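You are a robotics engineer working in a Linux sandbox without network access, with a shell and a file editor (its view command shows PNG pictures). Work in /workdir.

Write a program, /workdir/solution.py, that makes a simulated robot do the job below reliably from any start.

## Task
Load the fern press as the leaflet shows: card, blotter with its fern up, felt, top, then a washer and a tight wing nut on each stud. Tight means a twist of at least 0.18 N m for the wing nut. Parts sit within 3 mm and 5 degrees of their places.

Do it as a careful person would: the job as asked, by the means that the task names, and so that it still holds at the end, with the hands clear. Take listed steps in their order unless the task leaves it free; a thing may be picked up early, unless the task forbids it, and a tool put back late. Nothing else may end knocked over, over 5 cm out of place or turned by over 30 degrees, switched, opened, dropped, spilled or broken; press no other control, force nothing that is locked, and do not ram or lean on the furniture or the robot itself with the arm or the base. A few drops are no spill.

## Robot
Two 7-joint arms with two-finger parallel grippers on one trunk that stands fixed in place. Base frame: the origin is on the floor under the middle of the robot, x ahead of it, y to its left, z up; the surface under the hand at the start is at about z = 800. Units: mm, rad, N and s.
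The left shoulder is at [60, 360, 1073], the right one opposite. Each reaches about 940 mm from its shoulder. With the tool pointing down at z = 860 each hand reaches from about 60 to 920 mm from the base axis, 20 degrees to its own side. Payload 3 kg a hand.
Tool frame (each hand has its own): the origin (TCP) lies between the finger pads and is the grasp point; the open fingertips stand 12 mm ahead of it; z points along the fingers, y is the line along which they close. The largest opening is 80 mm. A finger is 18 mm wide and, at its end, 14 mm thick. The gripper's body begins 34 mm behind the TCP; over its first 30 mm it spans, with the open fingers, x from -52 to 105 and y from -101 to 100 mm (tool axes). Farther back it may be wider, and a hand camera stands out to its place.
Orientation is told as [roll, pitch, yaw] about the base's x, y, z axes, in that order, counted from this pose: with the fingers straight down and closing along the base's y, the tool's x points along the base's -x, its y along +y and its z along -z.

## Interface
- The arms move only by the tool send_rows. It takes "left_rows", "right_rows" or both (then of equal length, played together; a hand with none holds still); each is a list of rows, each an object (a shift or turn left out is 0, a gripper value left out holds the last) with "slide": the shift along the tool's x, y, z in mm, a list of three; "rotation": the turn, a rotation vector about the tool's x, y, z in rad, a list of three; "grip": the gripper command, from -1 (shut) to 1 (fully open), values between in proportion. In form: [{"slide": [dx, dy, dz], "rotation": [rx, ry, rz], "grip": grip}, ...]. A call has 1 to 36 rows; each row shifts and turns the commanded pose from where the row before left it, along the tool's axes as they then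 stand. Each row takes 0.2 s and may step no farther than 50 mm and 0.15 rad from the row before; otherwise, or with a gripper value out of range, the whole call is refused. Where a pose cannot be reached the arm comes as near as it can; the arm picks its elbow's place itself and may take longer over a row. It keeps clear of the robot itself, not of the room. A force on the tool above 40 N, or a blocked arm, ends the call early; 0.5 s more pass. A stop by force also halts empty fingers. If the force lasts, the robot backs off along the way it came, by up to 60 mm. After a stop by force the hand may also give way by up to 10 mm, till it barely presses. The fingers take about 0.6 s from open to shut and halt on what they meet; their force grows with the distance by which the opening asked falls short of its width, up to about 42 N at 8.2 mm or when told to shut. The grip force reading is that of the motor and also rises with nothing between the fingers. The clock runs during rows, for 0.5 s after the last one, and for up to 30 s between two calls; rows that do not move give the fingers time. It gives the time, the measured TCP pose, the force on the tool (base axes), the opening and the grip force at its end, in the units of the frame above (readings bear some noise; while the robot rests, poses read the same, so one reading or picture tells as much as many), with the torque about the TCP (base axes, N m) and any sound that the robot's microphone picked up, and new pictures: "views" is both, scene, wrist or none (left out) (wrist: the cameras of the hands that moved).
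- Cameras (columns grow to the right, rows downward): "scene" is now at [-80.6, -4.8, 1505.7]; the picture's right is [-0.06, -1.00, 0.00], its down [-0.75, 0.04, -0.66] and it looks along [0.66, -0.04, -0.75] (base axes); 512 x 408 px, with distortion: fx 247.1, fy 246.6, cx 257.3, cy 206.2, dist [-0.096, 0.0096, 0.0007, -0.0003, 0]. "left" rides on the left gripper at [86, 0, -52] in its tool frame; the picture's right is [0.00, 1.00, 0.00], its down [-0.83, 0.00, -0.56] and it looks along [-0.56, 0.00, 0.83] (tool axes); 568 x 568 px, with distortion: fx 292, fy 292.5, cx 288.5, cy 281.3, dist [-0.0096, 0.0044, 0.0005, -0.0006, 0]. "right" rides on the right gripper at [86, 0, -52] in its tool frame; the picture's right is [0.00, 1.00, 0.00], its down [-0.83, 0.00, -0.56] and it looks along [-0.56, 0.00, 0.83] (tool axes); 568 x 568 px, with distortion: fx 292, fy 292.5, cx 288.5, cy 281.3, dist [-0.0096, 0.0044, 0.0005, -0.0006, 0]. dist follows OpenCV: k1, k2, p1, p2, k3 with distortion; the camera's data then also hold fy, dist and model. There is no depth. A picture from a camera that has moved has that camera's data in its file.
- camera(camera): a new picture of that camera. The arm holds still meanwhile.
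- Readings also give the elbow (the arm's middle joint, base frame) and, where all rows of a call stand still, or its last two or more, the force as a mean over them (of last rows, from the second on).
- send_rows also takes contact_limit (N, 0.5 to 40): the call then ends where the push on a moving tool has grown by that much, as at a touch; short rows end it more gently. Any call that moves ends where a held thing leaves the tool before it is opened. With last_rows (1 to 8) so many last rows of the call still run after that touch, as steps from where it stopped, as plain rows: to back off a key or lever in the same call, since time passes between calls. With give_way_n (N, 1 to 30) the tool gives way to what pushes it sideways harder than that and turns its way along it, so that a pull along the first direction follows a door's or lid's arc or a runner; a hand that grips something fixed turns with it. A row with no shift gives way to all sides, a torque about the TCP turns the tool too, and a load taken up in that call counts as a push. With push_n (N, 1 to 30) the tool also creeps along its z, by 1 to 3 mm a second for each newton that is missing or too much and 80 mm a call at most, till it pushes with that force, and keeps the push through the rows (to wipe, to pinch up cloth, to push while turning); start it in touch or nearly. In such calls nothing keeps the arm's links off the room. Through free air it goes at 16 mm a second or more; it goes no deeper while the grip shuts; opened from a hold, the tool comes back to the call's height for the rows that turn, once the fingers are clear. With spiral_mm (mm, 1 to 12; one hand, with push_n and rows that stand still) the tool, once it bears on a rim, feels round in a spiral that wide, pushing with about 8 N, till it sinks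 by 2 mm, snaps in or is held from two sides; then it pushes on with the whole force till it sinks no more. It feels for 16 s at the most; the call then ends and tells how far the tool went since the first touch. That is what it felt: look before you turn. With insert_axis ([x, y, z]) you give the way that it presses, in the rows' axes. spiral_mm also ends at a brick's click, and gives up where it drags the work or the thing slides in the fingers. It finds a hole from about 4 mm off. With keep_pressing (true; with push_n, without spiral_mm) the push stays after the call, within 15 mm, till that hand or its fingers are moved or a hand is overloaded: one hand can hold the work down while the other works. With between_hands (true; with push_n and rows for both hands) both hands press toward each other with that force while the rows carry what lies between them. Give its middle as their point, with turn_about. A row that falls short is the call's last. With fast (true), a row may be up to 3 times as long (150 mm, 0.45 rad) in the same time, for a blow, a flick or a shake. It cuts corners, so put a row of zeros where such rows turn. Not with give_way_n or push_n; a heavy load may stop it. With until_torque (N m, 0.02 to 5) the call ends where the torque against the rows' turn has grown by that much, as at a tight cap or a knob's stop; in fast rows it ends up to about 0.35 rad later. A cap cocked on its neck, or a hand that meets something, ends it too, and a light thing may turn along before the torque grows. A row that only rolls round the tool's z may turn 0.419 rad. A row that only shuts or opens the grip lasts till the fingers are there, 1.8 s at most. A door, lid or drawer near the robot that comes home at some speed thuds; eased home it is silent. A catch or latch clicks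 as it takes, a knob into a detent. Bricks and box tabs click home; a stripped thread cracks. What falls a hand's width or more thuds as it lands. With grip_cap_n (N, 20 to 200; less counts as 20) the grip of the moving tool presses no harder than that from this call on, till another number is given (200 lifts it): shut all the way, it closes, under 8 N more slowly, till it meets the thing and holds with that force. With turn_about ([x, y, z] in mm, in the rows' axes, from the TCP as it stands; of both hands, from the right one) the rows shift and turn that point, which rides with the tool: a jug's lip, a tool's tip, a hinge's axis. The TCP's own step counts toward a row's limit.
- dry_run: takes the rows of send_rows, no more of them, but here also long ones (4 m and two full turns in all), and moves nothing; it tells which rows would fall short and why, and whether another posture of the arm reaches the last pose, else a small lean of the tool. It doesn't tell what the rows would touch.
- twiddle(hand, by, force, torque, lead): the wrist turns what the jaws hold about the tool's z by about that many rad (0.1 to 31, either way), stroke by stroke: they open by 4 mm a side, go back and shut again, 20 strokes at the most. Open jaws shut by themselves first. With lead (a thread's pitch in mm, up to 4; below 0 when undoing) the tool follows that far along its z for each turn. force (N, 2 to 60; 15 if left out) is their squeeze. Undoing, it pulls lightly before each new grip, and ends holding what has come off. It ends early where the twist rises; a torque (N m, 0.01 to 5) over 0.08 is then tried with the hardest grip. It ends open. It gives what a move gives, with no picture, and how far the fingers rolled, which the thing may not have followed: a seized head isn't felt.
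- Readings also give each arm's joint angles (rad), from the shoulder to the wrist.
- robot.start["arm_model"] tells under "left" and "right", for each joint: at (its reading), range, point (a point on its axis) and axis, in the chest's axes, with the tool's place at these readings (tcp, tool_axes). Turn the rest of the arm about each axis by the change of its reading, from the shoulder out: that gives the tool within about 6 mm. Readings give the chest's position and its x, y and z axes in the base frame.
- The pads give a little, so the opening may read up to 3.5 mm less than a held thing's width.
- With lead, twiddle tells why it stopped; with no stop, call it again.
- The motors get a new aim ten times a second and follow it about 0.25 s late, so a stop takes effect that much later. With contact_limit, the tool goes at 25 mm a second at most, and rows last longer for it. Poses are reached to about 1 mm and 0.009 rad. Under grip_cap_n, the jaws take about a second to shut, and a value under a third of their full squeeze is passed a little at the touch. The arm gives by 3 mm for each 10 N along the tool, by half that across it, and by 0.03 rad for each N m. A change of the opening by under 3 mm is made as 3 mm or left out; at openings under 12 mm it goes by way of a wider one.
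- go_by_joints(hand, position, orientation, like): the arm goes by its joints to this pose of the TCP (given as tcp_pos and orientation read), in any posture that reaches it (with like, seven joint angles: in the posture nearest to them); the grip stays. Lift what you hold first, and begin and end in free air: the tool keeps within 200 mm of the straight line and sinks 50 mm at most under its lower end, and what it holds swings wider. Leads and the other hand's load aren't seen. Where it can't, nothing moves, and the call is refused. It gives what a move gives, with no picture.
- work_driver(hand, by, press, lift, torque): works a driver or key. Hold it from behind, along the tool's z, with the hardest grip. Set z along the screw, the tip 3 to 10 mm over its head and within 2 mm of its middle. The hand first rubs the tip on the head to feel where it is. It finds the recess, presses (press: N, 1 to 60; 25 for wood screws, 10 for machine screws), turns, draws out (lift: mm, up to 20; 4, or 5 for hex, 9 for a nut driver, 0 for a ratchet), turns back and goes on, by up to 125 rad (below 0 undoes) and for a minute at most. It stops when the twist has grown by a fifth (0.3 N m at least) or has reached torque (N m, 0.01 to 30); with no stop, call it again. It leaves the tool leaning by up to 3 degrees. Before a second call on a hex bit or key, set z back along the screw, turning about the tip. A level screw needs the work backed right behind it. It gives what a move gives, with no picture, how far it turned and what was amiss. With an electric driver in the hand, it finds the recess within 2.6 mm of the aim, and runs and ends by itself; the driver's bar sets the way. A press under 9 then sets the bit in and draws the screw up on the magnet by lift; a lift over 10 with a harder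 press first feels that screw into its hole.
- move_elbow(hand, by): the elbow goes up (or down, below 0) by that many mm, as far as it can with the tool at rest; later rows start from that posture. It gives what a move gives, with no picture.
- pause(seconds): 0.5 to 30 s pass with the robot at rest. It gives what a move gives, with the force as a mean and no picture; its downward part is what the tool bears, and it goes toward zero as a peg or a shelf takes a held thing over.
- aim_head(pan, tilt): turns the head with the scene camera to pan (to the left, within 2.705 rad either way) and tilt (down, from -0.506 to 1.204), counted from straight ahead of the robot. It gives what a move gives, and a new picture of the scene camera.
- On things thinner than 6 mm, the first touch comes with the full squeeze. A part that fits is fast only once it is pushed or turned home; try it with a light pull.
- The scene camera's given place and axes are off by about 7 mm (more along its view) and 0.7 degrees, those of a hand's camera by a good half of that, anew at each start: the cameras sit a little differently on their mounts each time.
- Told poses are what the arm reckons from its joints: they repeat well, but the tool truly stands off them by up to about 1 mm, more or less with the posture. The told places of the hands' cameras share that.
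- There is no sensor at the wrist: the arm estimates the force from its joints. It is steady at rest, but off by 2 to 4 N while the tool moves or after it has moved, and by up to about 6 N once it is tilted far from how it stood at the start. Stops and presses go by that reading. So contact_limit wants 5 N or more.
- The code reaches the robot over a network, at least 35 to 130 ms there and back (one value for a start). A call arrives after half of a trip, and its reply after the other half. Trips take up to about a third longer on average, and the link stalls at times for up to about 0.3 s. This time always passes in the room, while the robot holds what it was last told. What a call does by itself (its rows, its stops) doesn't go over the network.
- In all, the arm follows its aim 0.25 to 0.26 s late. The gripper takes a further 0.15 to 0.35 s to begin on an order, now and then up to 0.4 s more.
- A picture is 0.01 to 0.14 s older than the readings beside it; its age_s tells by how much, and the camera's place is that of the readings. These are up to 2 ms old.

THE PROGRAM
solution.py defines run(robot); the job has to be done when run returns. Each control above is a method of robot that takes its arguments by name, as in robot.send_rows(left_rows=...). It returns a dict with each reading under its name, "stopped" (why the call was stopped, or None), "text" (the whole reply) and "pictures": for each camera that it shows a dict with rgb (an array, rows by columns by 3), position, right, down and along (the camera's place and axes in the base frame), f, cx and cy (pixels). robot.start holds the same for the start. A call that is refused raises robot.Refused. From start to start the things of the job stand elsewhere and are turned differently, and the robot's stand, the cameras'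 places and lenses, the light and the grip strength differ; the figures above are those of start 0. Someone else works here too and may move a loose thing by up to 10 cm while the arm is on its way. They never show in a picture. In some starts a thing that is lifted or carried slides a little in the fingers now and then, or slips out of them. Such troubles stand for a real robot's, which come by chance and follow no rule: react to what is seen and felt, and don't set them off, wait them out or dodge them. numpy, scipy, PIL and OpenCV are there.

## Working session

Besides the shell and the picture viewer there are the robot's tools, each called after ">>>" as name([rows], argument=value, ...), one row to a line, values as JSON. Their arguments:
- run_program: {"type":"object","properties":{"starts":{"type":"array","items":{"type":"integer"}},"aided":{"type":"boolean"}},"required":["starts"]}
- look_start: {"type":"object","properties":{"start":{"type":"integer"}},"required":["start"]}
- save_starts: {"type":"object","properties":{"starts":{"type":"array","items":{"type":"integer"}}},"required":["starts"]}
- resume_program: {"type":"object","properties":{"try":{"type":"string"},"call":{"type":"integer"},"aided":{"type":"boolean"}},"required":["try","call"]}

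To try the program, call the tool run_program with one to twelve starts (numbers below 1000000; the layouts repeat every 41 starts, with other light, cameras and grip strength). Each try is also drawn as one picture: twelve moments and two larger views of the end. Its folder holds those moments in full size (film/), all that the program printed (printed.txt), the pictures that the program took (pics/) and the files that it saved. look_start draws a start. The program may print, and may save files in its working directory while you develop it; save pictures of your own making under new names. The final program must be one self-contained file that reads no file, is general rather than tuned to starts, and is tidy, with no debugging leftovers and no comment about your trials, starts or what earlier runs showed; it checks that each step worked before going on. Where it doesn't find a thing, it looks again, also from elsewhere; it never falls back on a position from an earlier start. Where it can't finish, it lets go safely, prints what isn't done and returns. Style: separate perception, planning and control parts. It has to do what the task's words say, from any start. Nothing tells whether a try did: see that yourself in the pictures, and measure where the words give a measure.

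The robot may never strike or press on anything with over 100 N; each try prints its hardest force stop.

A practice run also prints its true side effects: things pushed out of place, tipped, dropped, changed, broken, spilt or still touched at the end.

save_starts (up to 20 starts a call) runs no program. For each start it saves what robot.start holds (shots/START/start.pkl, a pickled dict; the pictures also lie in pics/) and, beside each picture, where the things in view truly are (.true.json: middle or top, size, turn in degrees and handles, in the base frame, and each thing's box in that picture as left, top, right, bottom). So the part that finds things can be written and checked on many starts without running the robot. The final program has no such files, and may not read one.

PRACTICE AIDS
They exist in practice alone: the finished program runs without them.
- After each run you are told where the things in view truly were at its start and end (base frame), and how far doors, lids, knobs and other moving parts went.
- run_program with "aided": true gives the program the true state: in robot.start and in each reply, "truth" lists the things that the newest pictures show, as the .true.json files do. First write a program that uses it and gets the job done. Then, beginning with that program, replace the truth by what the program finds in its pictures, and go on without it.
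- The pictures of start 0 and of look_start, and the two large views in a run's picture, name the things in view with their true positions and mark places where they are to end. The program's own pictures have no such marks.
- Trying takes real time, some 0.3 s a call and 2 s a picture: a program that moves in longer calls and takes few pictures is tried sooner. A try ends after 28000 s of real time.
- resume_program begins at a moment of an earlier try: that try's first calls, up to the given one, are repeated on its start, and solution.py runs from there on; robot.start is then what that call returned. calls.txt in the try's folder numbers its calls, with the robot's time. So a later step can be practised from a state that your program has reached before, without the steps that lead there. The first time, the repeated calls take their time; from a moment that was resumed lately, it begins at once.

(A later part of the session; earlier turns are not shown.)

```bash
cd /workdir; cat src/g_job.py
```

```text
# =============================================================================
# The job
# =============================================================================

GOOD_MATCH = 0.55
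# Places to look at on each half of the board, and how far the camera is turned outward (degrees).
SWEEPS = (((60, 190, 90), (-95, 230, 0), (-95, 70, 0)),
          ((150, 120, 90), (100, 330, 90), (-80, 330, 90), (-90, 100, 90)))
HEAD_POSTURES = ((0.0, 0.85), (0.4, 0.85), (-0.4, 0.85))
FEELING_OFFSETS = [np.zeros(3)] + [radius * heading((k + radius) * np.pi / 2)
                                   for radius in (0.8, 1.3) for k in range(4)]
SETBACKS_IN_A_ROW, SETBACKS_IN_ALL = 7, 25


def sure(body, what, least=GOOD_MATCH):
    if body is None or body.match < least:
        raise Setback(f"the {what} is not where it was looked for")
    return body.pose


class Job:
    def __init__(self, robot):
        self.link = Link(robot)
        self.hands = {name: Hand(self.link, name) for name in SIDES}
        self.place = Workplace(Pose())
        self.home = None                # where the press stood before the tightening
        self.surveyed = self.swept = self.straight = False

    def open_stages(self):
        """What is still to be done, in order, each with the step that gets on with it."""
        place = self.place
        stages = [("find the press", self.survey, self.surveyed),
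                  *[(f"lay the {name}", self.load_sheet, name in place.stack) for name in SHEETS],
                  ("put the top on", self.load_top, "top" in place.stack),
                  ("find the nuts", self.find_nuts, self.swept),
                  ("put all washers on", self.load_washer, place.washer_on == STUD_NUMBERS),
                  ("put all nuts on", self.load_nut, set(place.nut_on) == STUD_NUMBERS),
                  ("tighten all nuts", self.tighten_side, place.tight == STUD_NUMBERS),
                  ("leave the press where it stood", self.straighten_press, self.straight)]
        return {what: step for what, step, done in stages if not done}

    def run(self):
        in_a_row = in_all = 0
        while self.open_stages() and in_a_row < SETBACKS_IN_A_ROW and in_all < SETBACKS_IN_ALL:
            what, step = next(iter(self.open_stages().items()))
            try:
                if in_a_row:
                    self.recover()
                step()
                in_a_row = 0
            except Setback as setback:
                print(f"Setback while trying to {what}: {setback}")
                in_a_row, in_all = in_a_row + 1, in_all + 1

    def recover(self):
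        """Frees the hands of all but a sheet, which would not stand again, and finds the press."""
        for hand in self.lowest_first():
            if len(self.place.stack) >= len(SHEETS):
                hand.let_go()
        if self.surveyed:
            with contextlib.suppress(Setback):
                self.find_base(self.take(next(hand for hand in self.lowest_first() if not hand.held)))

    def finish(self):
        for hand in self.lowest_first():
            for step in (hand.let_go, hand.park):
                with contextlib.suppress(Setback):
                    step()
        left = ", ".join(self.open_stages())
        print(f"Not done: {left}." if left else "The press is loaded and its nuts are tight.")

    # ---- choosing a hand

    def other(self, hand):
        return self.hands["right" if hand.name == "left" else "left"]

    def lowest_first(self):
        return sorted(self.hands.values(), key=lambda hand: hand.aim.p[2])

    def hand_for(self, point):
        """The hand on that side, unless the point is too near its shoulder."""
        hand = self.hands[self.place.side_of(point)]
        tool = Pose(point + UP * 40, tool_axes(self.place.outward(hand.side)))
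        return hand if hand.model.room(tool) > 0.11 else self.other(hand)

    def take(self, hand):
        """Gives one hand the table to itself."""
        self.other(hand).park()
        if hand.skew > 1.25 and not hand.held:
            hand.park()
        return hand

    # ---- finding things

    def find_mat(self):
        for pan, tilt in HEAD_POSTURES:
            picture = self.link.call("aim_head", pan=pan, tilt=tilt)["pictures"]["scene"]
            board = find_board(View(picture, Camera()))
            if board:
                return board
        raise Setback("the board is not in view")

    def survey(self):
        for hand in self.hands.values():
            hand.park()
        self.place = place = Workplace(self.find_mat())
        views = []
        for hand in self.hands.values():
            own = []
            for x, y, distance, yaw in ((-25, 120, 390, 0), (0, 100, 275, -75), (-15, 20, 262, 70), (-25, 0, 200, 0)):
                target = place.base((x, y * hand.side, BASE_THICKNESS))
                axes = tool_axes(place.board.yaw + hand.side * yaw * DEG)
                hand.move(look_pose(target, distance, axes), rest=1, opening=80)
                own.append(hand.view())
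            base = calibrate(own, place.base)
            if hand.name == "left":
                hand.park()
            place.base = sure(base, "press base", 0)
            views += own
        board = place.base.at(*-np.array(BASE_PLACE))
        mat = locate(views, MAT, board, 10, 1 * DEG, LOOSE_SLACK)
        top = locate(views, TOP, mat.pose.at(*TOP_PLACE), 15, 2 * DEG, LOOSE_SLACK)
        washers = [locate(views[3:] + views[:3], WASHER, mat.pose.at(*at), 8, 0, (6, 6, 4, 0, 0, 0))
                   for at in RAIL_PLACES]
        refine_calibration(views, [base] + [body for body in [mat, top] + washers if body.match > GOOD_MATCH])
        place.base, place.top = sure(base, "press base"), top.pose
        place.board = mat.pose.at_height(base.pose.p[2])
        place.washers = [washer.pose for washer in washers]
        place.racked = {name: slot_pose(place.board, slot) for name, slot in zip(SHEETS, SLOTS)}
        for hand in self.hands.values():
            hand.place = place
            balance_colours([view for view in views if view.camera is hand.camera], place.board)
        self.name_sheets()
        self.surveyed = True

    def name_sheets(self):
        """From the bluest to the brownest they are felt, blotter and card."""
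        hand, warmth = self.take(self.hands["right"]), {}
        for sheet in list(self.place.racked.values())[::-1]:
            warmth[sheet] = np.median(face_tints(self.view_racked(hand, sheet), sheet.at(0, 0, 3)).sum(1))
        self.place.racked = dict(zip(("felt", "blotter", "card"), sorted(warmth, key=warmth.get)))

    def track_base(self, views, radius=8.0):
        place = self.place
        shape = press_shape(place.stack_height, "top" in place.stack)
        body = locate(views, shape, place.base, radius, radius / 150, (6, 6, 0.5, 0, 0, 0.08))
        place.base = sure(body, "press base", 0.45 if radius < 20 else 0.6).at_height(place.board.p[2])

    def find_base(self, hand):
        """Looks where the press was, and all around if it is not there."""
        try:
            self.track_base([hand.look(self.place.deck((-10, 0, 0)), 200)])
        except Setback:
            wide = hand.look(self.place.deck((-10, 0, 0)), 340)
            wide.screens = []
            self.track_base([wide], 115)
            self.track_base([hand.look(self.place.deck((-10, 0, 0)), 200)])

    def sweep(self, spots_in):
        """Yields spots worth a close look: where a load left the hand, then those in wide views."""
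        place, parted = self.place, self.lowest_first()[0].parted
        if parted:
            yield vec(*parted.p[:2], place.floor_height(parted.p) + 3)
        for stations in SWEEPS:
            for hand in self.lowest_first():
                self.take(hand)
                views = [hand.look(place.board((x, y * hand.side, 0)), 260, -hand.side * yaw * DEG)
                         for x, y, yaw in stations]
                for view, area in itertools.product(views, place.search_areas()):
                    yield from (spot for spot in spots_in(view, area)
                                if place.side_of(spot) == hand.name and self.hand_for(spot).can_inspect(spot))

    # ---- sheets

    def view_racked(self, hand, sheet):
        hand.travel(sheet_grasp(sheet.at(85, 0, 42), False), rest=1, opening=80)
        return hand.view()

    def load_sheet(self):
        hand, name = self.take(self.hands["right"]), list(SHEETS)[len(self.place.stack)]
        if not hand.held and name in self.place.racked:
            self.pick_sheet(hand, name)
        if hand.held:
            self.lay_sheet(hand, name)
        self.square_sheet(name)

    def pick_sheet(self, hand, name):
        expected = self.place.racked[name]
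        view = self.view_racked(hand, expected)
        view.screens = []
        sheet = sure(find_racked_sheet([view], name, expected), name, 0.4)
        flip = name == "blotter" and shows_fern(view, sheet)
        hand.travel(sheet_grasp(sheet, flip).shifted(UP * 60), rest=1, opening=36)
        close = hand.view()
        close.screens = []
        sheet = sure(find_racked_sheet([view, close], name, sheet), name, 0.4)
        grasp = sheet_grasp(sheet, flip)
        hand.move(grasp.shifted(UP * 40), grasp, step=15)
        if abs(hand.grip(0, 200) - SHEETS[name] + 1) > 2:
            hand.grip(36)
            raise Setback(f"the fingers missed the {name}")
        hand.held = SHEET_IN_HAND
        upright = grasp.shifted((sheet((-SHEET_HALF, 0, 0)) - grasp.p) * (1, 1, 0))
        hand.move(upright.shifted(UP * 5), upright.shifted(UP * 30), step=10)

    def watch_sheet(self, hand, name, radius):
        """Finds how the sheet sits in the hand, and where the base is, by the other hand's camera."""
        view = self.other(hand).view()
        body = locate([view], SHEET_SHAPES[name], hand.pose @ hand.held, radius, radius / 150,
                      (8, 8, 0.7, 0.005, 0.02, 0.1))
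        hand.held = hand.pose.inverse() @ sure(body, f"held {name}", 0.45)
        view.screens.append(Box(body.pose, (-70, 70), (-70, 70), (-3, 3)))
        self.track_base([view])

    def lay_sheet(self, hand, name):
        place, thickness = self.place, SHEETS[name]
        far_edge = SHEET_HALF - 2.5 - 0.55 * thickness

        def goal(lift):
            return (sloped_sheet(place.deck, thickness, LAY_SLOPE, far_edge) @ hand.held.inverse()).shifted(UP * lift)

        place.racked.pop(name, None)
        height = travel_height(place, hand.aim, place.base, 2 * SHEET_HALF)
        # Leaning sideways first keeps the wrist away from its straight posture.
        over = Pose(place.base((-10, -20, 0)), tool_axes(place.base.yaw + np.pi / 2, 30 * DEG, 115 * DEG))
        hand.move(hand.aim.at_height(height), over.at_height(height), goal(90), goal(55), step=35)
        self.other(hand).look(place.base((0, 0, 30)), 280, -np.pi / 2, 10 * DEG)
        self.watch_sheet(hand, name, 22)
        hand.move(goal(8), step=12, rest=1)
        self.watch_sheet(hand, name, 8)
        hand.move(goal(0.5), step=4)
        for opening in (30, 55):
            hand.grip(opening)
            hand.move(hand.aim.at(0, -12, 0), step=6)
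        hand.grip(80)
        hand.move(*lowering_poses(place.deck, hand.aim, 80, far_edge))
        hand.move(hand.aim.shifted(-place.base.R[:, 0] * 34), step=4)
        hand.move(hand.aim.shifted(place.base.R @ (-10, -20, 90)))

    def square_sheet(self, name):
        """Checks that the sheet lies flat between the studs, and nudges it to the middle."""
        hand, place = self.take(self.hands["right"]), self.place
        for nudges_left in (3, 2, 1, 0):
            view = hand.look(place.deck((-10, 0, 0)), 190)
            self.track_base([view])
            sheet = sure(find_laid_sheet(view, name, place.deck), f"laid {name}")
            off = np.abs(place.base.local(sheet.p)[:2]).max()
            stroke = nudge_stroke(place, sheet)
            if (off < 1.8 and sheet.tilt < DEG) or not nudges_left or not stroke:
                break
            hand.travel(stroke[0].shifted(UP * 10), opening=NUDGE_OPENING)
            hand.settle(stroke[0], 0.5)
            hand.move(hand.aim.shifted(stroke[1].p - hand.pose.p), step=1.5)
            hand.move(stroke[0])
        if off > 3 or sheet.tilt > DEG:
            raise Setback(f"the {name} lies off its place")
        place.stack.append(name)

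    # ---- top

    def load_top(self):
        """Puts the top over the studs; it counts as loaded once it is seen to lie on the felt."""
        hand, place = self.take(self.hands["left"]), self.place
        place.top = self.find_top(hand)
        hand.parted = None
        if np.linalg.norm(place.top.p - place.deck.p) < 4.5:
            place.stack.append("top")
            return
        hand.pick(handle_grasp(place.top), place.top, tolerance=3)
        hand.held, place.top = TOP_IN_HAND, None
        hand.move(hand.aim.shifted(UP * 20), step=10)
        self.lay_top(hand)

    def find_top(self, hand):
        expected = self.place.top or hand.parted
        for strayed in (False, True):
            if strayed:
                wide = hand.look(expected((-10, 0, 0)), 300)
                expected = find_strayed_top(wide, expected, self.place.board.p[2]).pose
            views = [hand.look(expected((-10, 0, TOP_THICKNESS)), 200, yaw) for yaw in (0, -np.pi / 2)[:1 + strayed]]
            body = locate(views, TOP, expected, 15, 4 * DEG, FREE_SLACK if strayed else LOOSE_SLACK)
            if body.match > GOOD_MATCH:
                break
        return sure(body, "top")

    def lay_top(self, hand):
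        place = self.place
        for aside, lift, radius in ((25, 22, 10), (22, 6, 4)):
            goal = place.base.at(aside, 0, STUD_HEIGHT + lift) @ hand.held.inverse()
            hand.move(hand.aim.at_height(goal.p[2]), goal, step=25, rest=1)
            view = hand.view()
            poses = [hand.pose @ hand.held.at(0, 0, -slid) for slid in np.arange(0, 16, 2.5)]
            top = sure(fit([view], TOP, poses, (4, 1, 6, 0.003, 0.05, 0.005))[0], "held top", 0.45)
            hand.held = hand.pose.inverse() @ top
            view.screens.append(Box(top, (-75, 75), (-75, 75), (0, TOP_THICKNESS)))
            self.track_base([view], radius)
        seat = place.deck @ hand.held.inverse()
        hand.settle(place.base.at(0, 0, STUD_HEIGHT + 4) @ hand.held.inverse())
        hand.probe(hand.aim.at_height(seat.p[2] - 5), step=2)
        if hand.pose.p[2] > seat.p[2] + 3:
            raise Setback("the top did not go over the studs")
        hand.grip(45)

    # ---- small parts

    def drag_clear(self, hand, part, shape):
        """Drags a part that the fingers have no room to take into the open; returns the shift."""
        stroke = drag_stroke(self.place, part, shape, hand.model)
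        if stroke is None:
            raise Setback("there is no room to take the part")
        print("drag", stroke[0].p, stroke[1])  # DEV
        hand.drag(*stroke)
        return stroke[1]

    def free_stud(self, hand, taken):
        """The first one round the front of the press from the far corner on the hand's side."""
        return min(STUD_NUMBERS - set(taken), key=lambda number: hand.side * bearing(STUDS[number]) % (2 * np.pi))

    def pinpoint_stud(self, hand, number):
        """The stud's tip as this hand reckons it, and the last view of it."""
        place = self.place
        stud = place.stud(number)
        views = hand.circle(stud((0, 0, STUD_HEIGHT + 30)), place.outward(hand.side) + np.pi / 2)
        body = locate(views, stud_shape(place.stack_height + 5), stud, 5, 0, (3, 3, 2, 0, 0, 0))
        return sure(body, "stud", 0.45)((0, 0, STUD_HEIGHT)), views[0]

    def check_held(self, hand, view, shape, slides):
        """Allows for a part that has slid in the fingers, and puts back one that has tipped."""
        body = find_held(view, shape, hand.held, slides)
        slid = view.tool.local(body.pose.p)[2] - hand.held.p[2]
        print(f"[{len(LOG)-1}] held {body.match:.2f} slid {slid:.1f} tilt {body.pose.tilt/DEG:.0f}")  # DEV
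        if body.match > GOOD_MATCH and body.pose.tilt > 18 * DEG:
            hand.let_go()
            raise Setback("the part tipped in the fingers")
        if body.match > GOOD_MATCH and slid > 1.5:
            hand.held = hand.held.shifted(UP * slid)

    def lower_onto_stud(self, hand, tip, depth):
        """Feels for the stud with the hole of the held part."""
        axes, hole = tool_axes(swing_and_yaw(hand.aim.R)[1]), hand.held.p
        for offset in FEELING_OFFSETS:
            hand.settle(Pose(tip + offset + UP * 2.5 - axes @ hole, axes))
            hand.probe(hand.aim.shifted(-UP * (2.5 + depth)), step=1.3)
            print("on stud", hand.pose(hole) - tip, hand.force)  # DEV
            if not hand.held:
                raise Setback("the part left the fingers")
            if hand.pose(hole)[2] < tip[2] - 4.5:
                return
            hand.move(hand.aim.shifted(UP * 4))
        raise Setback("the hole did not go over the stud")

    # ---- washers

    def load_washer(self):
        place = self.place
        if len(place.washers) + len(place.washer_on) < len(STUDS):
            self.find_washer()
            return
        hand = self.pick_washer()
        number = self.free_stud(hand, place.washer_on)
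        tip, view = self.pinpoint_stud(hand, number)
        self.check_held(hand, view, WASHER, (0, 2, 4))
        self.lower_onto_stud(hand, tip, 9)
        hand.grip(30)
        hand.move(hand.aim.shifted(UP * 35), step=15, rest=1, opening=50)
        seat = Pose(tip).at_height(place.deck.p[2])
        sure(locate([hand.view()], WASHER, seat, 1.5, 0, (1, 1, 1, 0, 0, 0)), "washer on its stud", 0.45)
        place.washer_on.add(number)

    def find_washer(self):
        place = self.place
        seen = [pose.p for pose in place.washers + place.nuts + list(map(place.stud, place.washer_on))]
        for spot in self.sweep(washer_spots):
            if all(flat_distance(spot, old) > 12 for old in seen):
                seen.append(spot)
                if self.inspect_washer(spot, 0.1):
                    return
        raise Setback("a washer is missing")

    def inspect_washer(self, spot, tilt=0.0):
        """Looks closely for a washer near a spot and notes it; returns its pose or None."""
        place = self.place
        views = self.take(self.hand_for(spot)).close_views(spot)
        body = best(locate(views, WASHER, Pose(spot - UP * lower), 12, 0, (4, 4, 2, tilt, tilt, 0))
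                    for lower in (0, 3, -3))
        print(f"[{len(LOG)-1}] washer {body.match:.2f}", place.board.local(body.pose.p), f"tilt {body.pose.tilt/DEG:.0f}")  # DEV
        place.washers = [pose for pose in place.washers if flat_distance(pose.p, spot) > 9]
        if body.match < GOOD_MATCH or any(flat_distance(body.pose.p, old.p) < 5 for old in place.washers):
            return None
        number = place.stud_under(body.pose.p)
        if number is None:
            place.washers.append(body.pose)
        else:
            place.washer_on.add(number)
        return body.pose

    def pick_washer(self):
        """Takes the outermost washer on the side that is served next."""
        place = self.place
        side = np.sign(STUDS[min(STUD_NUMBERS - place.washer_on)][1])
        last_seen = max(place.washers, key=lambda pose: side * place.board.local(pose.p)[1])
        hand, washer = self.hand_for(last_seen.p), self.inspect_washer(last_seen.p, min(last_seen.tilt, 0.1))
        if washer not in place.washers:
            raise Setback("the washer is not where it was looked for")
        grasp = washer_grasp(place, washer, hand.model)
        if grasp is None:
            nut = next((nut for nut in place.nuts if flat_distance(nut.p, washer.p) < 50), None)
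            if nut:
                self.inspect_nut(self.turn_nut(hand, nut, may_stand=False))
            else:
                self.drag_clear(hand, washer, WASHER)
            raise Setback("there was no room to take the washer")
        hand.pick(grasp, washer)
        hand.held = Pose(hand.held.p * (1, 0, 1), TOOL_DOWN)
        place.washers.remove(washer)
        hand.move(hand.aim.shifted(UP * 12), step=6)
        return hand

    # ---- nuts

    def load_nut(self):
        place = self.place
        if len(place.nuts) + len(place.nut_on) < len(STUDS):
            if not self.find_nuts():
                raise Setback("a nut is missing")
            return
        hand = self.pick_nut()
        number = self.free_stud(hand, place.nut_on)
        tip, view = self.pinpoint_stud(hand, number)
        self.check_held(hand, view, NUT, (0, 2, 4, 6, 8))
        self.lower_onto_stud(hand, tip, 10)
        nut, outward = hand.pose @ hand.held, place.outward(hand.side)
        hand.held, place.nut_on[number] = None, nut
        hand.play([Pose(hand.aim.p, tool_axes(outward + np.pi / 2))])
        nut, _ = hand.screw_stroke(nut, outward - np.pi / 2, 0.4)
        hand.regrip(nut)
        place.nut_on[number], _ = hand.screw_stroke(nut, outward, 0.4)
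        hand.grip(WING_CLEARANCE)

    def find_nuts(self):
        """Looks around till all nuts are known; tells whether they are."""
        place, self.swept = self.place, True
        seen = [pose(NUT_MIDDLE) for pose in place.nuts + list(place.nut_on.values())]
        for spot in self.sweep(brass_spots):
            if all(flat_distance(spot, old) > 20 for old in seen):
                nut = self.inspect_nut(spot)
                seen += [spot, nut(NUT_MIDDLE)] if nut else [spot]
            if len(place.nuts) + len(place.nut_on) >= len(STUDS):
                return True
        return False

    def inspect_nut(self, spot):
        """Looks closely for a nut near a spot and notes it; returns its pose or None."""
        place = self.place
        body = fit_nut(self.take(self.hand_for(spot)).close_views(spot), spot)
        print(f"[{len(LOG)-1}] nut {body.match:.2f}", place.board.local(body.pose.p), f"tilt {body.pose.tilt/DEG:.0f} roll {np.arcsin(body.pose.R[2,0])/DEG:.0f}")  # DEV
        gone = [spot, body.pose(NUT_MIDDLE)]
        place.nuts = [pose for pose in place.nuts if min(flat_distance(pose(NUT_MIDDLE), p) for p in gone) > 9]
        if body.match < GOOD_MATCH:
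            return None
        number = place.stud_under(body.pose.p)
        if number is None or body.pose.tilt > 15 * DEG:
            place.nuts.append(body.pose)
        else:
            place.nut_on[number] = body.pose
        return body.pose

    def pick_nut(self):
        """Takes a nut upright by its boss, after turning it over as often as that needs."""
        place = self.place
        nuts = sorted(place.nuts, key=lambda pose: flat_distance(pose.p, place.base.p))
        spot = next((nut for nut in nuts if nut_grasp(place, nut, self.hand_for(nut.p).model)), nuts[0])(NUT_MIDDLE)
        for _ in range(6):
            hand, nut = self.hand_for(spot), self.inspect_nut(spot)
            if nut not in place.nuts:
                raise Setback("the nut is not where it was looked for")
            grasp = boss_grasp(place, nut, hand.model) if nut.tilt < 10 * DEG else None
            if grasp:
                hand.pick(grasp, nut)
                hand.held = Pose(hand.held.p * (1, 0, 1), TOOL_DOWN)
                place.nuts.remove(nut)
                return hand
            spot = self.turn_nut(hand, nut)
        raise Setback("the nut does not stand up")

    def turn_nut(self, hand, nut, may_stand=True):
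        """Stands a nut on the press top if that can be done, else brings it where there is room.

        Returns where its middle should then be.
        """
        place = self.place
        grasp = nut_grasp(place, nut, hand.model)
        if grasp is None:
            shift = self.drag_clear(hand, nut, NUT)
            place.nuts.remove(nut)
            return nut(NUT_MIDDLE) + 0.6 * shift
        hand.pick(grasp, nut, force=20, tolerance=np.inf)
        place.nuts.remove(nut)
        hand.move(hand.aim.at(0, 0, -25), step=10, rest=1)
        view = hand.view()
        body = fit([view], NUT, [view.tool @ hand.held], (2, 2, 2, 0.3, 0.2, 0.3), True)[0]
        print(f"[{len(LOG)-1}] nut in hand {body.match:.2f} op {hand.opening}/{grasp.width:.1f} lean {standing_lean(hand.held)/DEG:.0f} -> {standing_lean(view.tool.inverse() @ body.pose)/DEG:.0f}")  # DEV
        if body.match > GOOD_MATCH:
            hand.held = view.tool.inverse() @ body.pose
        opening = hand.opening + 8
        situation = place, hand.held, opening, hand.model, hand.side
        pose = (may_stand and stand_up_pose(*situation)) or lay_down_pose(*situation) or grasp.pose
        spot = (pose @ hand.held)(NUT_MIDDLE)
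        hand.set_down(pose, opening)
        return spot

    # ---- tightening

    def tighten_side(self):
        """One hand bears on the top's edge, since the press would spin before a nut is tight."""
        place = self.place
        loose = STUD_NUMBERS - place.tight
        hand = self.hands[place.side_of(place.stud(max(loose)).p)]
        holder = self.take(self.other(hand))
        self.find_base(holder)
        self.home = self.home or place.base
        holder.touch(holding_pose(place, holder.side))
        for number in loose:
            if STUDS[number][1] * hand.side > 0:
                holder.bear_down(HOLDING_FORCE)
                print("hold", holder.pose.p - holding_pose(place, holder.side).p, holder.force)  # DEV
                self.tighten(hand, number)
                print("hold", holder.pose.p - holding_pose(place, holder.side).p, holder.force)  # DEV
                place.tight.add(number)
        hand.park()

    def inspect_mounted_nut(self, hand, number):
        place = self.place
        spot = place.stud(number).at_height(place.nut_seat + 3)(NUT_MIDDLE)
        body = fit_nut(hand.close_views(spot), spot)
        print(f"[{len(LOG)-1}] mounted {body.match:.2f}", body.pose.p - place.stud(number).at_height(place.nut_seat).p, f"tilt {body.pose.tilt/DEG:.0f} yaw {body.pose.yaw/DEG%180:.0f}")  # DEV
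        if body.match < GOOD_MATCH or body.pose.tilt > 15 * DEG or place.stud_under(body.pose.p) != number:
            del place.nut_on[number]
            raise Setback("a nut is not on its stud")
        return Pose.level(body.pose.p, body.pose.yaw)

    def tighten(self, hand, number):
        """Runs a nut down till it locks on its washer, and again from a fresh grip."""
        place, outward = self.place, self.place.outward(hand.side)
        nut = self.inspect_mounted_nut(hand, number)
        hand.grip(WING_CLEARANCE)
        hand.travel(stroke_grasp(nut, outward).shifted(UP * 5))
        locked = False
        for _ in range(28):
            before = nut
            hand.regrip(nut)
            step = 0.06 if locked else 0.15 if nut.p[2] < place.nut_seat + 0.5 else 0.4
            nut, locked = hand.screw_stroke(nut, outward - np.pi / 2, step)
            if locked and abs(wrap(nut.yaw - before.yaw, np.pi)) < 15 * DEG and step < 0.1:
                break
        hand.grip(WING_CLEARANCE)
        if not locked or nut.p[2] > place.nut_seat + 1.5:
            raise Setback("the nut does not get tight on its washer")

    def straighten_press(self):
        """Slides the closed press back by its handle if the tightening has moved it."""
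        hand, place = self.take(self.hands["left"]), self.place
        for _ in range(3):
            self.find_base(hand)
            if flat_distance(place.base.p, self.home.p) < 3 and abs(wrap(place.base.yaw - self.home.yaw)) < 3 * DEG:
                self.straight = True
                return
            hand.pick(handle_grasp(place.deck.at(0, 0, -TOP_THICKNESS)), place.base, tolerance=3)
            hand.move(self.home @ hand.held.inverse(), step=4)
            hand.grip(45)
        raise Setback("the press does not stay in its place")


def run(robot):
    job = Job(robot)
    try:
        job.run()
    finally:
        job.finish()
```

```bash
cd /workdir; cat src/e_plan.py
```

```text
class Workplace:
    """Where the things were last seen."""

    def __init__(self, board):
        self.board, self.base = board, board.at(*BASE_PLACE)
        self.racked = {}                # name: pose of each sheet still in its slot
        self.stack = []                 # what lies in the press
        self.top = None                 # while it lies loose
        self.washers, self.nuts = [], []        # those lying loose
        self.washer_on, self.tight = set(), set()       # numbers of studs
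        self.failed_grasps = []         # poses of the tool
        self.nut_on = {}                # number of a stud: pose of its nut

    @property
    def stack_height(self):
        return BASE_THICKNESS + sum(SHEETS.get(name, TOP_THICKNESS) for name in self.stack)

    @property
    def deck(self):
        """The middle of the uppermost face in the press."""
        return self.base.at(0, 0, self.stack_height)

    @property
    def nut_seat(self):
        return self.deck.p[2] + WASHER_THICKNESS

    def stud(self, number):
        return self.base.at(*STUDS[number], 0)

    def stud_under(self, point):
        """The number of the stud that a part at this point is on, or None."""
        return next((number for number in STUD_NUMBERS if flat_distance(point, self.stud(number).p) < 6), None)

    def failures(self, tool):
        """How often a grasp like this one has failed."""
        return sum(np.linalg.norm(tool.p - old.p) < 8 and np.linalg.norm(turn_vector(tool.R.T @ old.R)) < 0.2
                   for old in self.failed_grasps)

    def side_of(self, point):
        return "left" if self.base.local(point)[1] > 0 else "right"

    def outward(self, side):
        """The yaw at which a hand's camera points away from the other hand."""
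        return self.base.yaw - side * np.pi / 2

    def floors(self):
        """What a part may lie on."""
        board, under = self.board, -MAT_THICKNESS
        boxes = [Box(board, (-210, 600), (-900, 900), (under - 60, under)),
                 Box(board, (-150, 150), (-310, 310), (under - 9, 0)),
                 Box(board.at(RAIL_PLACES[0][0], 0, 0), (-4, 4), (-95, 95), (-9, RAIL_HEIGHT)),
                 Box(self.base, (-75, 75), (-75, 75), (-9, self.stack_height))]
        boxes += [Box(board.at(*slot), (-12, 12), (-35, 35), (-9, 20)) for slot in SLOTS]
        boxes += [Box(board.at(*TOP_PLACE), (-60, 60), (y - 5, y + 5), (-20, 0)) for y in (-35, 35)]
        top = self.deck.at(0, 0, -TOP_THICKNESS) if "top" in self.stack else self.top
        if top is not None:
            boxes += [Box(top, (-75, 75), (-75, 75), (0, TOP_THICKNESS)),
                      Box(top, (-50, 50), (-11, 11), (0, TOP_THICKNESS + HANDLE_HEIGHT))]
        return boxes

    def sheets(self):
        return [Box(pose, (-x, x), (-y, y), (-3, 3))
                for pose in self.racked.values() for x, y in ((70, 48), (48, 70), (59, 59))]

    def screens(self):
        """What blocks the sight, a little smaller than it is so that its own edges show."""
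        outline = ((73.5, 73.5),) if "top" in self.stack else ((66, 44), (44, 66))
        return self.backdrop() + [Box(self.base, (-x, x), (-y, y), (0, self.stack_height - 2)) for x, y in outline]

    def backdrop(self):
        """The leaflet leans back from just behind the mat's left half; other things stand farther off."""
        leaflet = self.board.at(158, 0, -MAT_THICKNESS) @ Pose(R=turn(EY * 30 * DEG))
        return [Box(leaflet, (0, 300), (-30, 700), (0, 320)), Box(self.board, (340, 700), (-700, 700), (0, 300))]

    def obstacles(self, besides=None):
        """What a hand must not touch."""
        boxes = self.floors() + self.sheets() + self.backdrop()
        boxes += [Box(self.stud(number), (-3, 3), (-3, 3), (0, STUD_HEIGHT)) for number in STUD_NUMBERS]
        boxes += [Box(pose, (-9, 9), (-9, 9), (0, 2)) for pose in self.washers if pose is not besides]
        for pose in self.nuts + list(self.nut_on.values()):
            if pose is not besides:
                boxes += [Box(pose, (-7, 7), (-7, 7), (0, 9)), Box(pose, (-17, 17), (-2, 2), (5, 19))]
        return boxes

    def search_areas(self):
        """Where loose parts may lie: on and around the mat, and on the press."""
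        return [Box(self.board, (-215, 260), (-420, 420), (0, 0)), Box(self.deck, (-75, 75), (-75, 75), (0, 0))]

    def over(self, spot):
        """Where the TCP stands to look closely at a spot."""
        return vec(*spot[:2], max(spot[2] + 55, self.base.p[2] + 97))

    def floor_height(self, point):
        return max([box.pose.p[2] + box.half[2] for box in self.floors()
                    if np.all(np.abs(box.pose.local(point)[:2]) < box.half[:2])], default=0.0)

    def hover(self, points):
        """How far a resting part seems to float, which is the error of its measured height."""
        return UP * np.clip(min(box.distance(points).min() for box in self.floors()), -1.5, 1.5)

    def open_space(self, points):
        """How far points at one height are from everything that rises above them."""
        return np.min([box.distance(points) for box in self.obstacles()
                       if box.edge_points(1000)[:, 2].max() > points[0, 2]], 0)

    def free_spots(self):
        """Places on the front of the mat, those with the most room first."""
        spots = self.board([(x, side * y, 1) for x in (-105, -85) for y in range(150, 270, 15) for side in (-1, 1)])
        return spots[np.argsort(-self.open_space(spots))] - UP


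@functools.lru_cache
def hand_boxes(opening):
    """The hand in the tool frame: the fingertips as they are, the rest with 3 mm to spare."""
    tool, boxes = Pose(), []
    for side in (-1, 1):
        for half, y, z in ((9, (0, 14.5), (-7, TIP)), (12, (4, 23), (-15, -7)), (13, (8, 29.5), (-35, -15))):
            boxes.append(Box(tool, (-half, half), side * (opening / 2 + np.array(y)), z))
    return boxes + [Box(tool, (-34, 34), (-104, 104), (-115, -32)), Box(tool, (-55, -28), (-20, 20), (-85, -45)),
                    Box(tool, (28, 113), (-28, 28), (-95, -43)), Box(tool, (-50, 50), (-50, 50), (-260, -112))]


@functools.lru_cache
def hand_points(opening):
    return np.vstack([box.edge_points(np.clip(0.3 * box.half.min(), 2.5, 8)) for box in hand_boxes(opening)])


def clearance(tool, opening, obstacles):
    """The least gap between the hand and the obstacles, counted up to 20 mm."""
    hand, points, gap = hand_boxes(opening), tool(hand_points(opening)), 20.0
    for obstacle in obstacles:
        nearest = obstacle.distance(points).min()
        gap = min(gap, nearest)
        if nearest < 40 and obstacle.half.max() < 100:
            edges = tool.local(obstacle.edge_points(4))
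            gap = min(gap, *(box.distance(edges).min() for box in hand))
        if gap < 0:
            break
    return gap


SIGHT, LENS = vec(-0.561, 0, 0.828), vec(86, 0, -52)        # of a hand camera, in the tool frame


def look_pose(target, distance, axes):
    """The tool's pose that centres the target in its camera."""
    return Pose(target - axes @ (LENS + distance * SIGHT), axes)


def viewpoint(place, model, target, distance, yaw, lean):
    """Looks at the target from that side, or from the nearest side that the arm reaches."""
    yaws = place.board.yaw + yaw + vec(0, 45, -45, 90, -90, 135, -135, 180) * DEG
    poses = [look_pose(target, distance, tool_axes(yaw, lean, yaw + np.pi)) for yaw in yaws]
    return max(poses, key=lambda pose: min(model.room(pose), clearance(pose, 80, place.backdrop()) / 50, 0.12))


def viewpoints(place, model, point, side):
    """Three poses at a point, a quarter turn apart, moved off the leaflet or a shoulder where need be."""
    for shift in (0, -20, 20, -40, 40, -60, 60, -80):
        poses = [Pose(point + shift * place.board.R[:, 0], tool_axes(place.outward(side) + quarter * np.pi / 2))
                 for quarter in (-1, 0, 1)]
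        if clearance(poses[1], 80, place.backdrop()) > 12 and min(map(model.room, poses)) > 0.07:
            return poses
    return None


def travel_height(place, begin, goal, load):
    """The TCP height at which the hand, and a load hanging so far below the TCP, pass over all."""
    highest = place.base.p[2] + STUD_HEIGHT + 12
    line = np.linspace(begin.p, goal.p, 12)
    if any(flat_distance(point, sheet.p) < 200 for sheet in place.racked.values() for point in line):
        highest = place.board.p[2] + 2 * SHEET_HALF
    lean = max(np.arccos(np.clip(-pose.R[2, 2], -1, 1)) for pose in (begin, goal))
    return highest + 15 + max(load, TIP, 110 * np.sin(lean) - 35 * np.cos(lean))


SHEET_GRIP, PAD_LENGTH = 30.0, 19.0                 # both from the fingertips
SHEET_IN_HAND = Pose((0, 0, TIP + SHEET_HALF - SHEET_GRIP), np.c_[UP, -EX, -EY])
LAY_SLOPE, RELEASE_SLOPE = 33 * DEG, 47 * DEG       # the flattest at which the hand clears the mat


def sheet_grasp(sheet, flip):
    """Takes an upright sheet by its top edge; without flip, its z face will be laid up."""
    upright = Pose(sheet((SHEET_HALF - SHEET_GRIP + TIP, 0, 0)), tool_axes(bearing(sheet.R[:, 2]) + np.pi / 2))
    return upright.turned(UP * np.pi * flip)


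def sloped_sheet(deck, thickness, slope, far_edge):
    """A sheet whose far lower edge lies on the deck while its near edge is raised."""
    return deck @ Pose(EX * far_edge, turn(EY * slope)) @ Pose((-SHEET_HALF, 0, thickness / 2))


def lowering_poses(deck, tool, opening, far_edge):
    """With the jaws open, the lower finger lets the sheet's near edge down to the deck."""
    heel = vec(0, opening / 2, TIP - PAD_LENGTH)            # of the pad; it bears the sheet
    begin = deck.local(tool(heel))
    height = 2.5 + 14.5 * np.cos(RELEASE_SLOPE) + PAD_LENGTH * np.sin(RELEASE_SLOPE)
    length = np.hypot(far_edge - begin[0], begin[2])
    poses = []
    for share in np.linspace(0, 1, 9)[1:]:
        z = begin[2] + share * (height - begin[2])
        x = far_edge + min(1, 1.5 * share) * (SHEET_HALF - far_edge) - np.sqrt(length ** 2 - z ** 2)
        axes = turn(deck.R[:, 1] * share * (RELEASE_SLOPE - LAY_SLOPE)) @ tool.R
        poses.append(Pose(deck((x, begin[1], z)) - axes @ heel, axes))
    return poses


NUDGE_OPENING = 36.0


def nudge_stroke(place, sheet):
    """Where the fingers' sides begin and end to push a sheet toward the middle, or None."""
    off = place.base.local(sheet((0, 0, -20)))[:2]
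    axis = np.argmax(np.abs(off))
    outward = place.base.R[:, axis] * np.sign(off[axis])
    height = max(BASE_THICKNESS + 2, place.stack_height + max(-1, 2 * SHEET_HALF * np.sin(sheet.tilt) - 15))
    end = place.base((0, 0, height + TIP)) + outward * (SHEET_HALF + 9.8)
    for yaw in sorted((bearing(outward), bearing(-outward)), key=abs):
        stroke = [Pose(end + outward * back, tool_axes(yaw)) for back in (abs(off[axis]) + 5, 0)]
        if clearance(stroke[0], NUDGE_OPENING, place.obstacles()) > 1:
            return stroke
    return None


class Grasp:
    """A tool pose, the opening to come with and the width that the fingers should then meet."""

    def __init__(self, pose, width, opening, on_floor=False):
        self.pose, self.width, self.opening, self.on_floor = pose, width, opening, on_floor


def washer_grasp(place, washer, model):
    """Across the rim: past its underside where there is room, else with the tips on the floor."""
    obstacles, error = place.obstacles(washer), place.hover(washer(patch(7, 7)))
    width, middle = 2 * WASHER_RADIUS, washer.p - error
    for depth in (5.0, 2.5, 0.0):
        choices = []
        for yaw in place.board.yaw + np.arange(0, 360, 10) * DEG:
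            tool = Pose(middle + UP * (TIP - depth), tool_axes(yaw))
            swept = [place.floor_height(tool((0, y, 0))) - middle[2] for y in (-29, -20, -11, 11, 20, 29)]
            if abs(tool.R[:, 1] @ washer.R[:, 2]) > 0.1 or (not depth and np.abs(swept).max() > 0.5):
                continue
            gap = clearance(tool.shifted(UP * (0 if depth else 3)), width + 6, obstacles)
            if gap > 1 and place.failures(tool) < 2:
                square = 0.1 * abs(np.cos(yaw - place.board.yaw))
                choices.append((min(gap, 2.5) + min(model.room(tool), 0.2) * 10 + square * (not depth), yaw))
        if choices:
            tool = Pose(washer.p + UP * (TIP - depth), tool_axes(max(choices)[1]))
            return Grasp(tool, width, width + 6, on_floor=not depth)
    return None


# Pairs of opposite points on a nut: the wing tips, across the boss, along the bore.
NUT_PINCHES = np.array([((17, 0, 12.5), (-17, 0, 12.5)), ((0, 7, 6), (0, -7, 6)), ((0, 0, 0), (0, 0, 14))])


def pinch_poses(first, second):
    """Tool poses that close on two points, each with a cost for being shallow, leaning or off centre."""
    line = second - first
    slope = np.arcsin(unit(line)[2])
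    slopes = np.unique(np.sign(slope) * np.maximum(abs(slope) - vec(23, 12) * DEG, 0))
    for reach, lean, aside, rise, side in itertools.product(
            (5.5, 3.5, 2, 1.2), (0, 15, -15, 30, -30, 42, -42), (0, -5, 5),
            sorted(slopes[np.abs(slopes) < 0.7], key=abs), (1, -1)):
        across = side * (heading(bearing(line)) * np.cos(rise) + UP * np.sin(rise))
        along = turn(across * lean * DEG) @ unit(across * across[2] - UP)
        tips = (first + second) / 2 + along * (abs(line @ along) / 2 + reach)
        tool = Pose(tips, np.c_[np.cross(across, along), across, along]).at(aside, 0, -TIP)
        yield tool, 3 / reach + abs(lean) / 15 + abs(aside) / 2


def standing_lean(held):
    """The lean away from the camera that would bring a held nut upright."""
    return np.arctan2(held.R[0, 2], -held.R[2, 2])


def rough_pinches(nut):
    """Level pairs of points on either side of a nut, whichever way it lies."""
    middle, points = nut(NUT_MIDDLE), nut(NUT.rows[:, :3])
    for angle in np.arange(0, 180, 15) * DEG:
        extent = (points - middle) @ heading(angle)
        yield middle + np.outer((extent.min(), extent.max()), heading(angle))


def nut_grasp(place, nut, model):
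    """The best way to take a nut that is not ready on its boss, or None."""
    obstacles, error = place.obstacles(nut), place.hover(nut(NUT.rows[:, :3]))
    obstacles.sort(key=lambda box: box.distance(nut.p))
    choices = []
    for rank, pair in enumerate([*nut(NUT_PINCHES), *rough_pinches(nut)]):
        width = np.linalg.norm(pair[1] - pair[0])
        for tool, cost in pinch_poses(*pair):
            wings_to_camera = tool.R[:, 0] @ nut.R[:, 2] > -0.2
            cost += 4 * min(rank, 3) + 3 * (not wings_to_camera)
            choices.append((cost, Grasp(tool, width, width + (6 if width > 18 else 12))))
    for _, grasp in sorted(choices, key=lambda choice: choice[0]):
        tool = grasp.pose.shifted(-error)
        if all(clearance(pose, opening, obstacles) > 0.3 for pose, opening in
               ((tool, grasp.opening), (tool, grasp.width - 1), (tool.at(0, 0, -20), grasp.opening))):
            if min(model.room(tool), model.room(tool.shifted(UP * 120))) > 0.07 and not place.failures(tool):
                return grasp
    return None


BOSS_GRIP = TIP + 1.5           # height of the TCP over the underside of an upright nut


def boss_grasp(place, nut, model):
    """From above and across the wings, or None."""
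    tools = [Pose(nut.p + UP * BOSS_GRIP, tool_axes(nut.yaw + half)) for half in (0, np.pi)]
    tools.sort(key=lambda tool: abs(model.roll_offset(tool)))
    error = place.hover(nut.p[None])
    for tool in tools:
        if clearance(tool.shifted(-error), 22, place.obstacles(nut)) > 0.5 and place.failures(tool) < 2:
            return Grasp(tool, 2 * BOSS_RADIUS, 22)
    return None


def set_down_pose(held, axes, spot):
    """The tool's pose at which a held nut, or the fingertips, just touch down at a spot."""
    points = np.vstack([held(NUT.rows[:, :3]), [(-9, 0, TIP), (9, 0, TIP)]]) @ axes.T
    middle = axes @ held(NUT_MIDDLE)
    return Pose(spot - (middle[0], middle[1], points[:, 2].min()), axes)


def stand_up_pose(place, held, opening, model, side):
    """On the press top near an edge, since there the hand can lie almost level; or None."""
    lean = min(standing_lean(held), 82 * DEG)
    if lean < -10 * DEG or held.R[:, 2] @ vec(np.sin(lean), 0, -np.cos(lean)) < np.cos(26 * DEG):
        return None
    for edge, inset, less in itertools.product((side, -side), (50, 58), (0, 6 * DEG)):
        outward = place.base.yaw + edge * np.pi / 2
        tool = set_down_pose(held, tool_axes(outward, lean - less, outward), place.deck((0, edge * inset, 0)))
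        if clearance(tool.shifted(UP), opening, place.obstacles()) > 0 and model.room(tool) > 0.1:
            return tool
    return None


def lay_down_pose(place, held, opening, model, side):
    """On a free spot of the mat, turned so that the nut comes to lie flat; or None."""
    lean = np.clip(standing_lean(held) % (2 * np.pi) - np.pi / 2, 0, 40 * DEG)
    if abs(held.R[1, 2]) > 0.7 or held.R[0, 2] < -0.2:
        lean = 0.0
    for spot, yaw in itertools.product(place.free_spots(), place.board.yaw + side * vec(45, 0, -45, -90) * DEG):
        tool = set_down_pose(held, tool_axes(yaw, lean, yaw), spot)
        if model.room(tool) > 0.15 and clearance(tool.shifted(UP * 3), opening, place.obstacles()) > 1:
            return tool
    return None


def drag_stroke(place, part, shape, model):
    """Where shut fingertips bear on a part that can't be taken, and the shift into the open; or None."""
    points = part(shape.rows[:, :3])
    crown = vec(*points.mean(0)[:2], points[:, 2].max())
    shifts = np.array([35 * heading(k * np.pi / 8) for k in range(16)])
    on_table = place.board.local(crown + shifts)[:, 0] > -185
    shift = shifts[np.argmax(place.open_space(points.mean(0) + UP + 1.5 * shifts) * on_table)]
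    for lean, yaw in itertools.product(vec(0, 20, 35) * DEG, bearing(shift) + np.arange(8) * np.pi / 4):
        axes = tool_axes(yaw, lean, bearing(shift))
        tool = Pose(crown + UP * (2 + 9 * np.sin(lean)) - axes[:, 2] * TIP, axes)
        if clearance(tool, 0, place.obstacles(part)) > 1 and model.room(tool) > 0.1:
            return tool, shift
    return None


def holding_pose(place, side):
    """Shut fingertips on one edge of the top, the hand leaning well away from the other studs."""
    outward = place.base.yaw + side * np.pi / 2
    axes = tool_axes(outward, 65 * DEG, outward)
    return Pose(place.deck((0, side * 62, 8.2)) - axes[:, 2] * TIP, axes)


def stroke_grasp(nut, outward):
    """On a mounted nut's boss, at the yaw that leaves a long clockwise stroke with the camera outside."""
    middle = outward + 30 * DEG
    return Pose(nut.p + UP * BOSS_GRIP, tool_axes(middle + wrap(nut.yaw - middle, np.pi)))


TOP_IN_HAND = Pose((0, 0, TIP + 1.5 + TOP_THICKNESS), TOOL_DOWN)


def handle_grasp(top):
    return Grasp(top @ TOP_IN_HAND.inverse(), 2 * HANDLE_HALF[1], 45)
```

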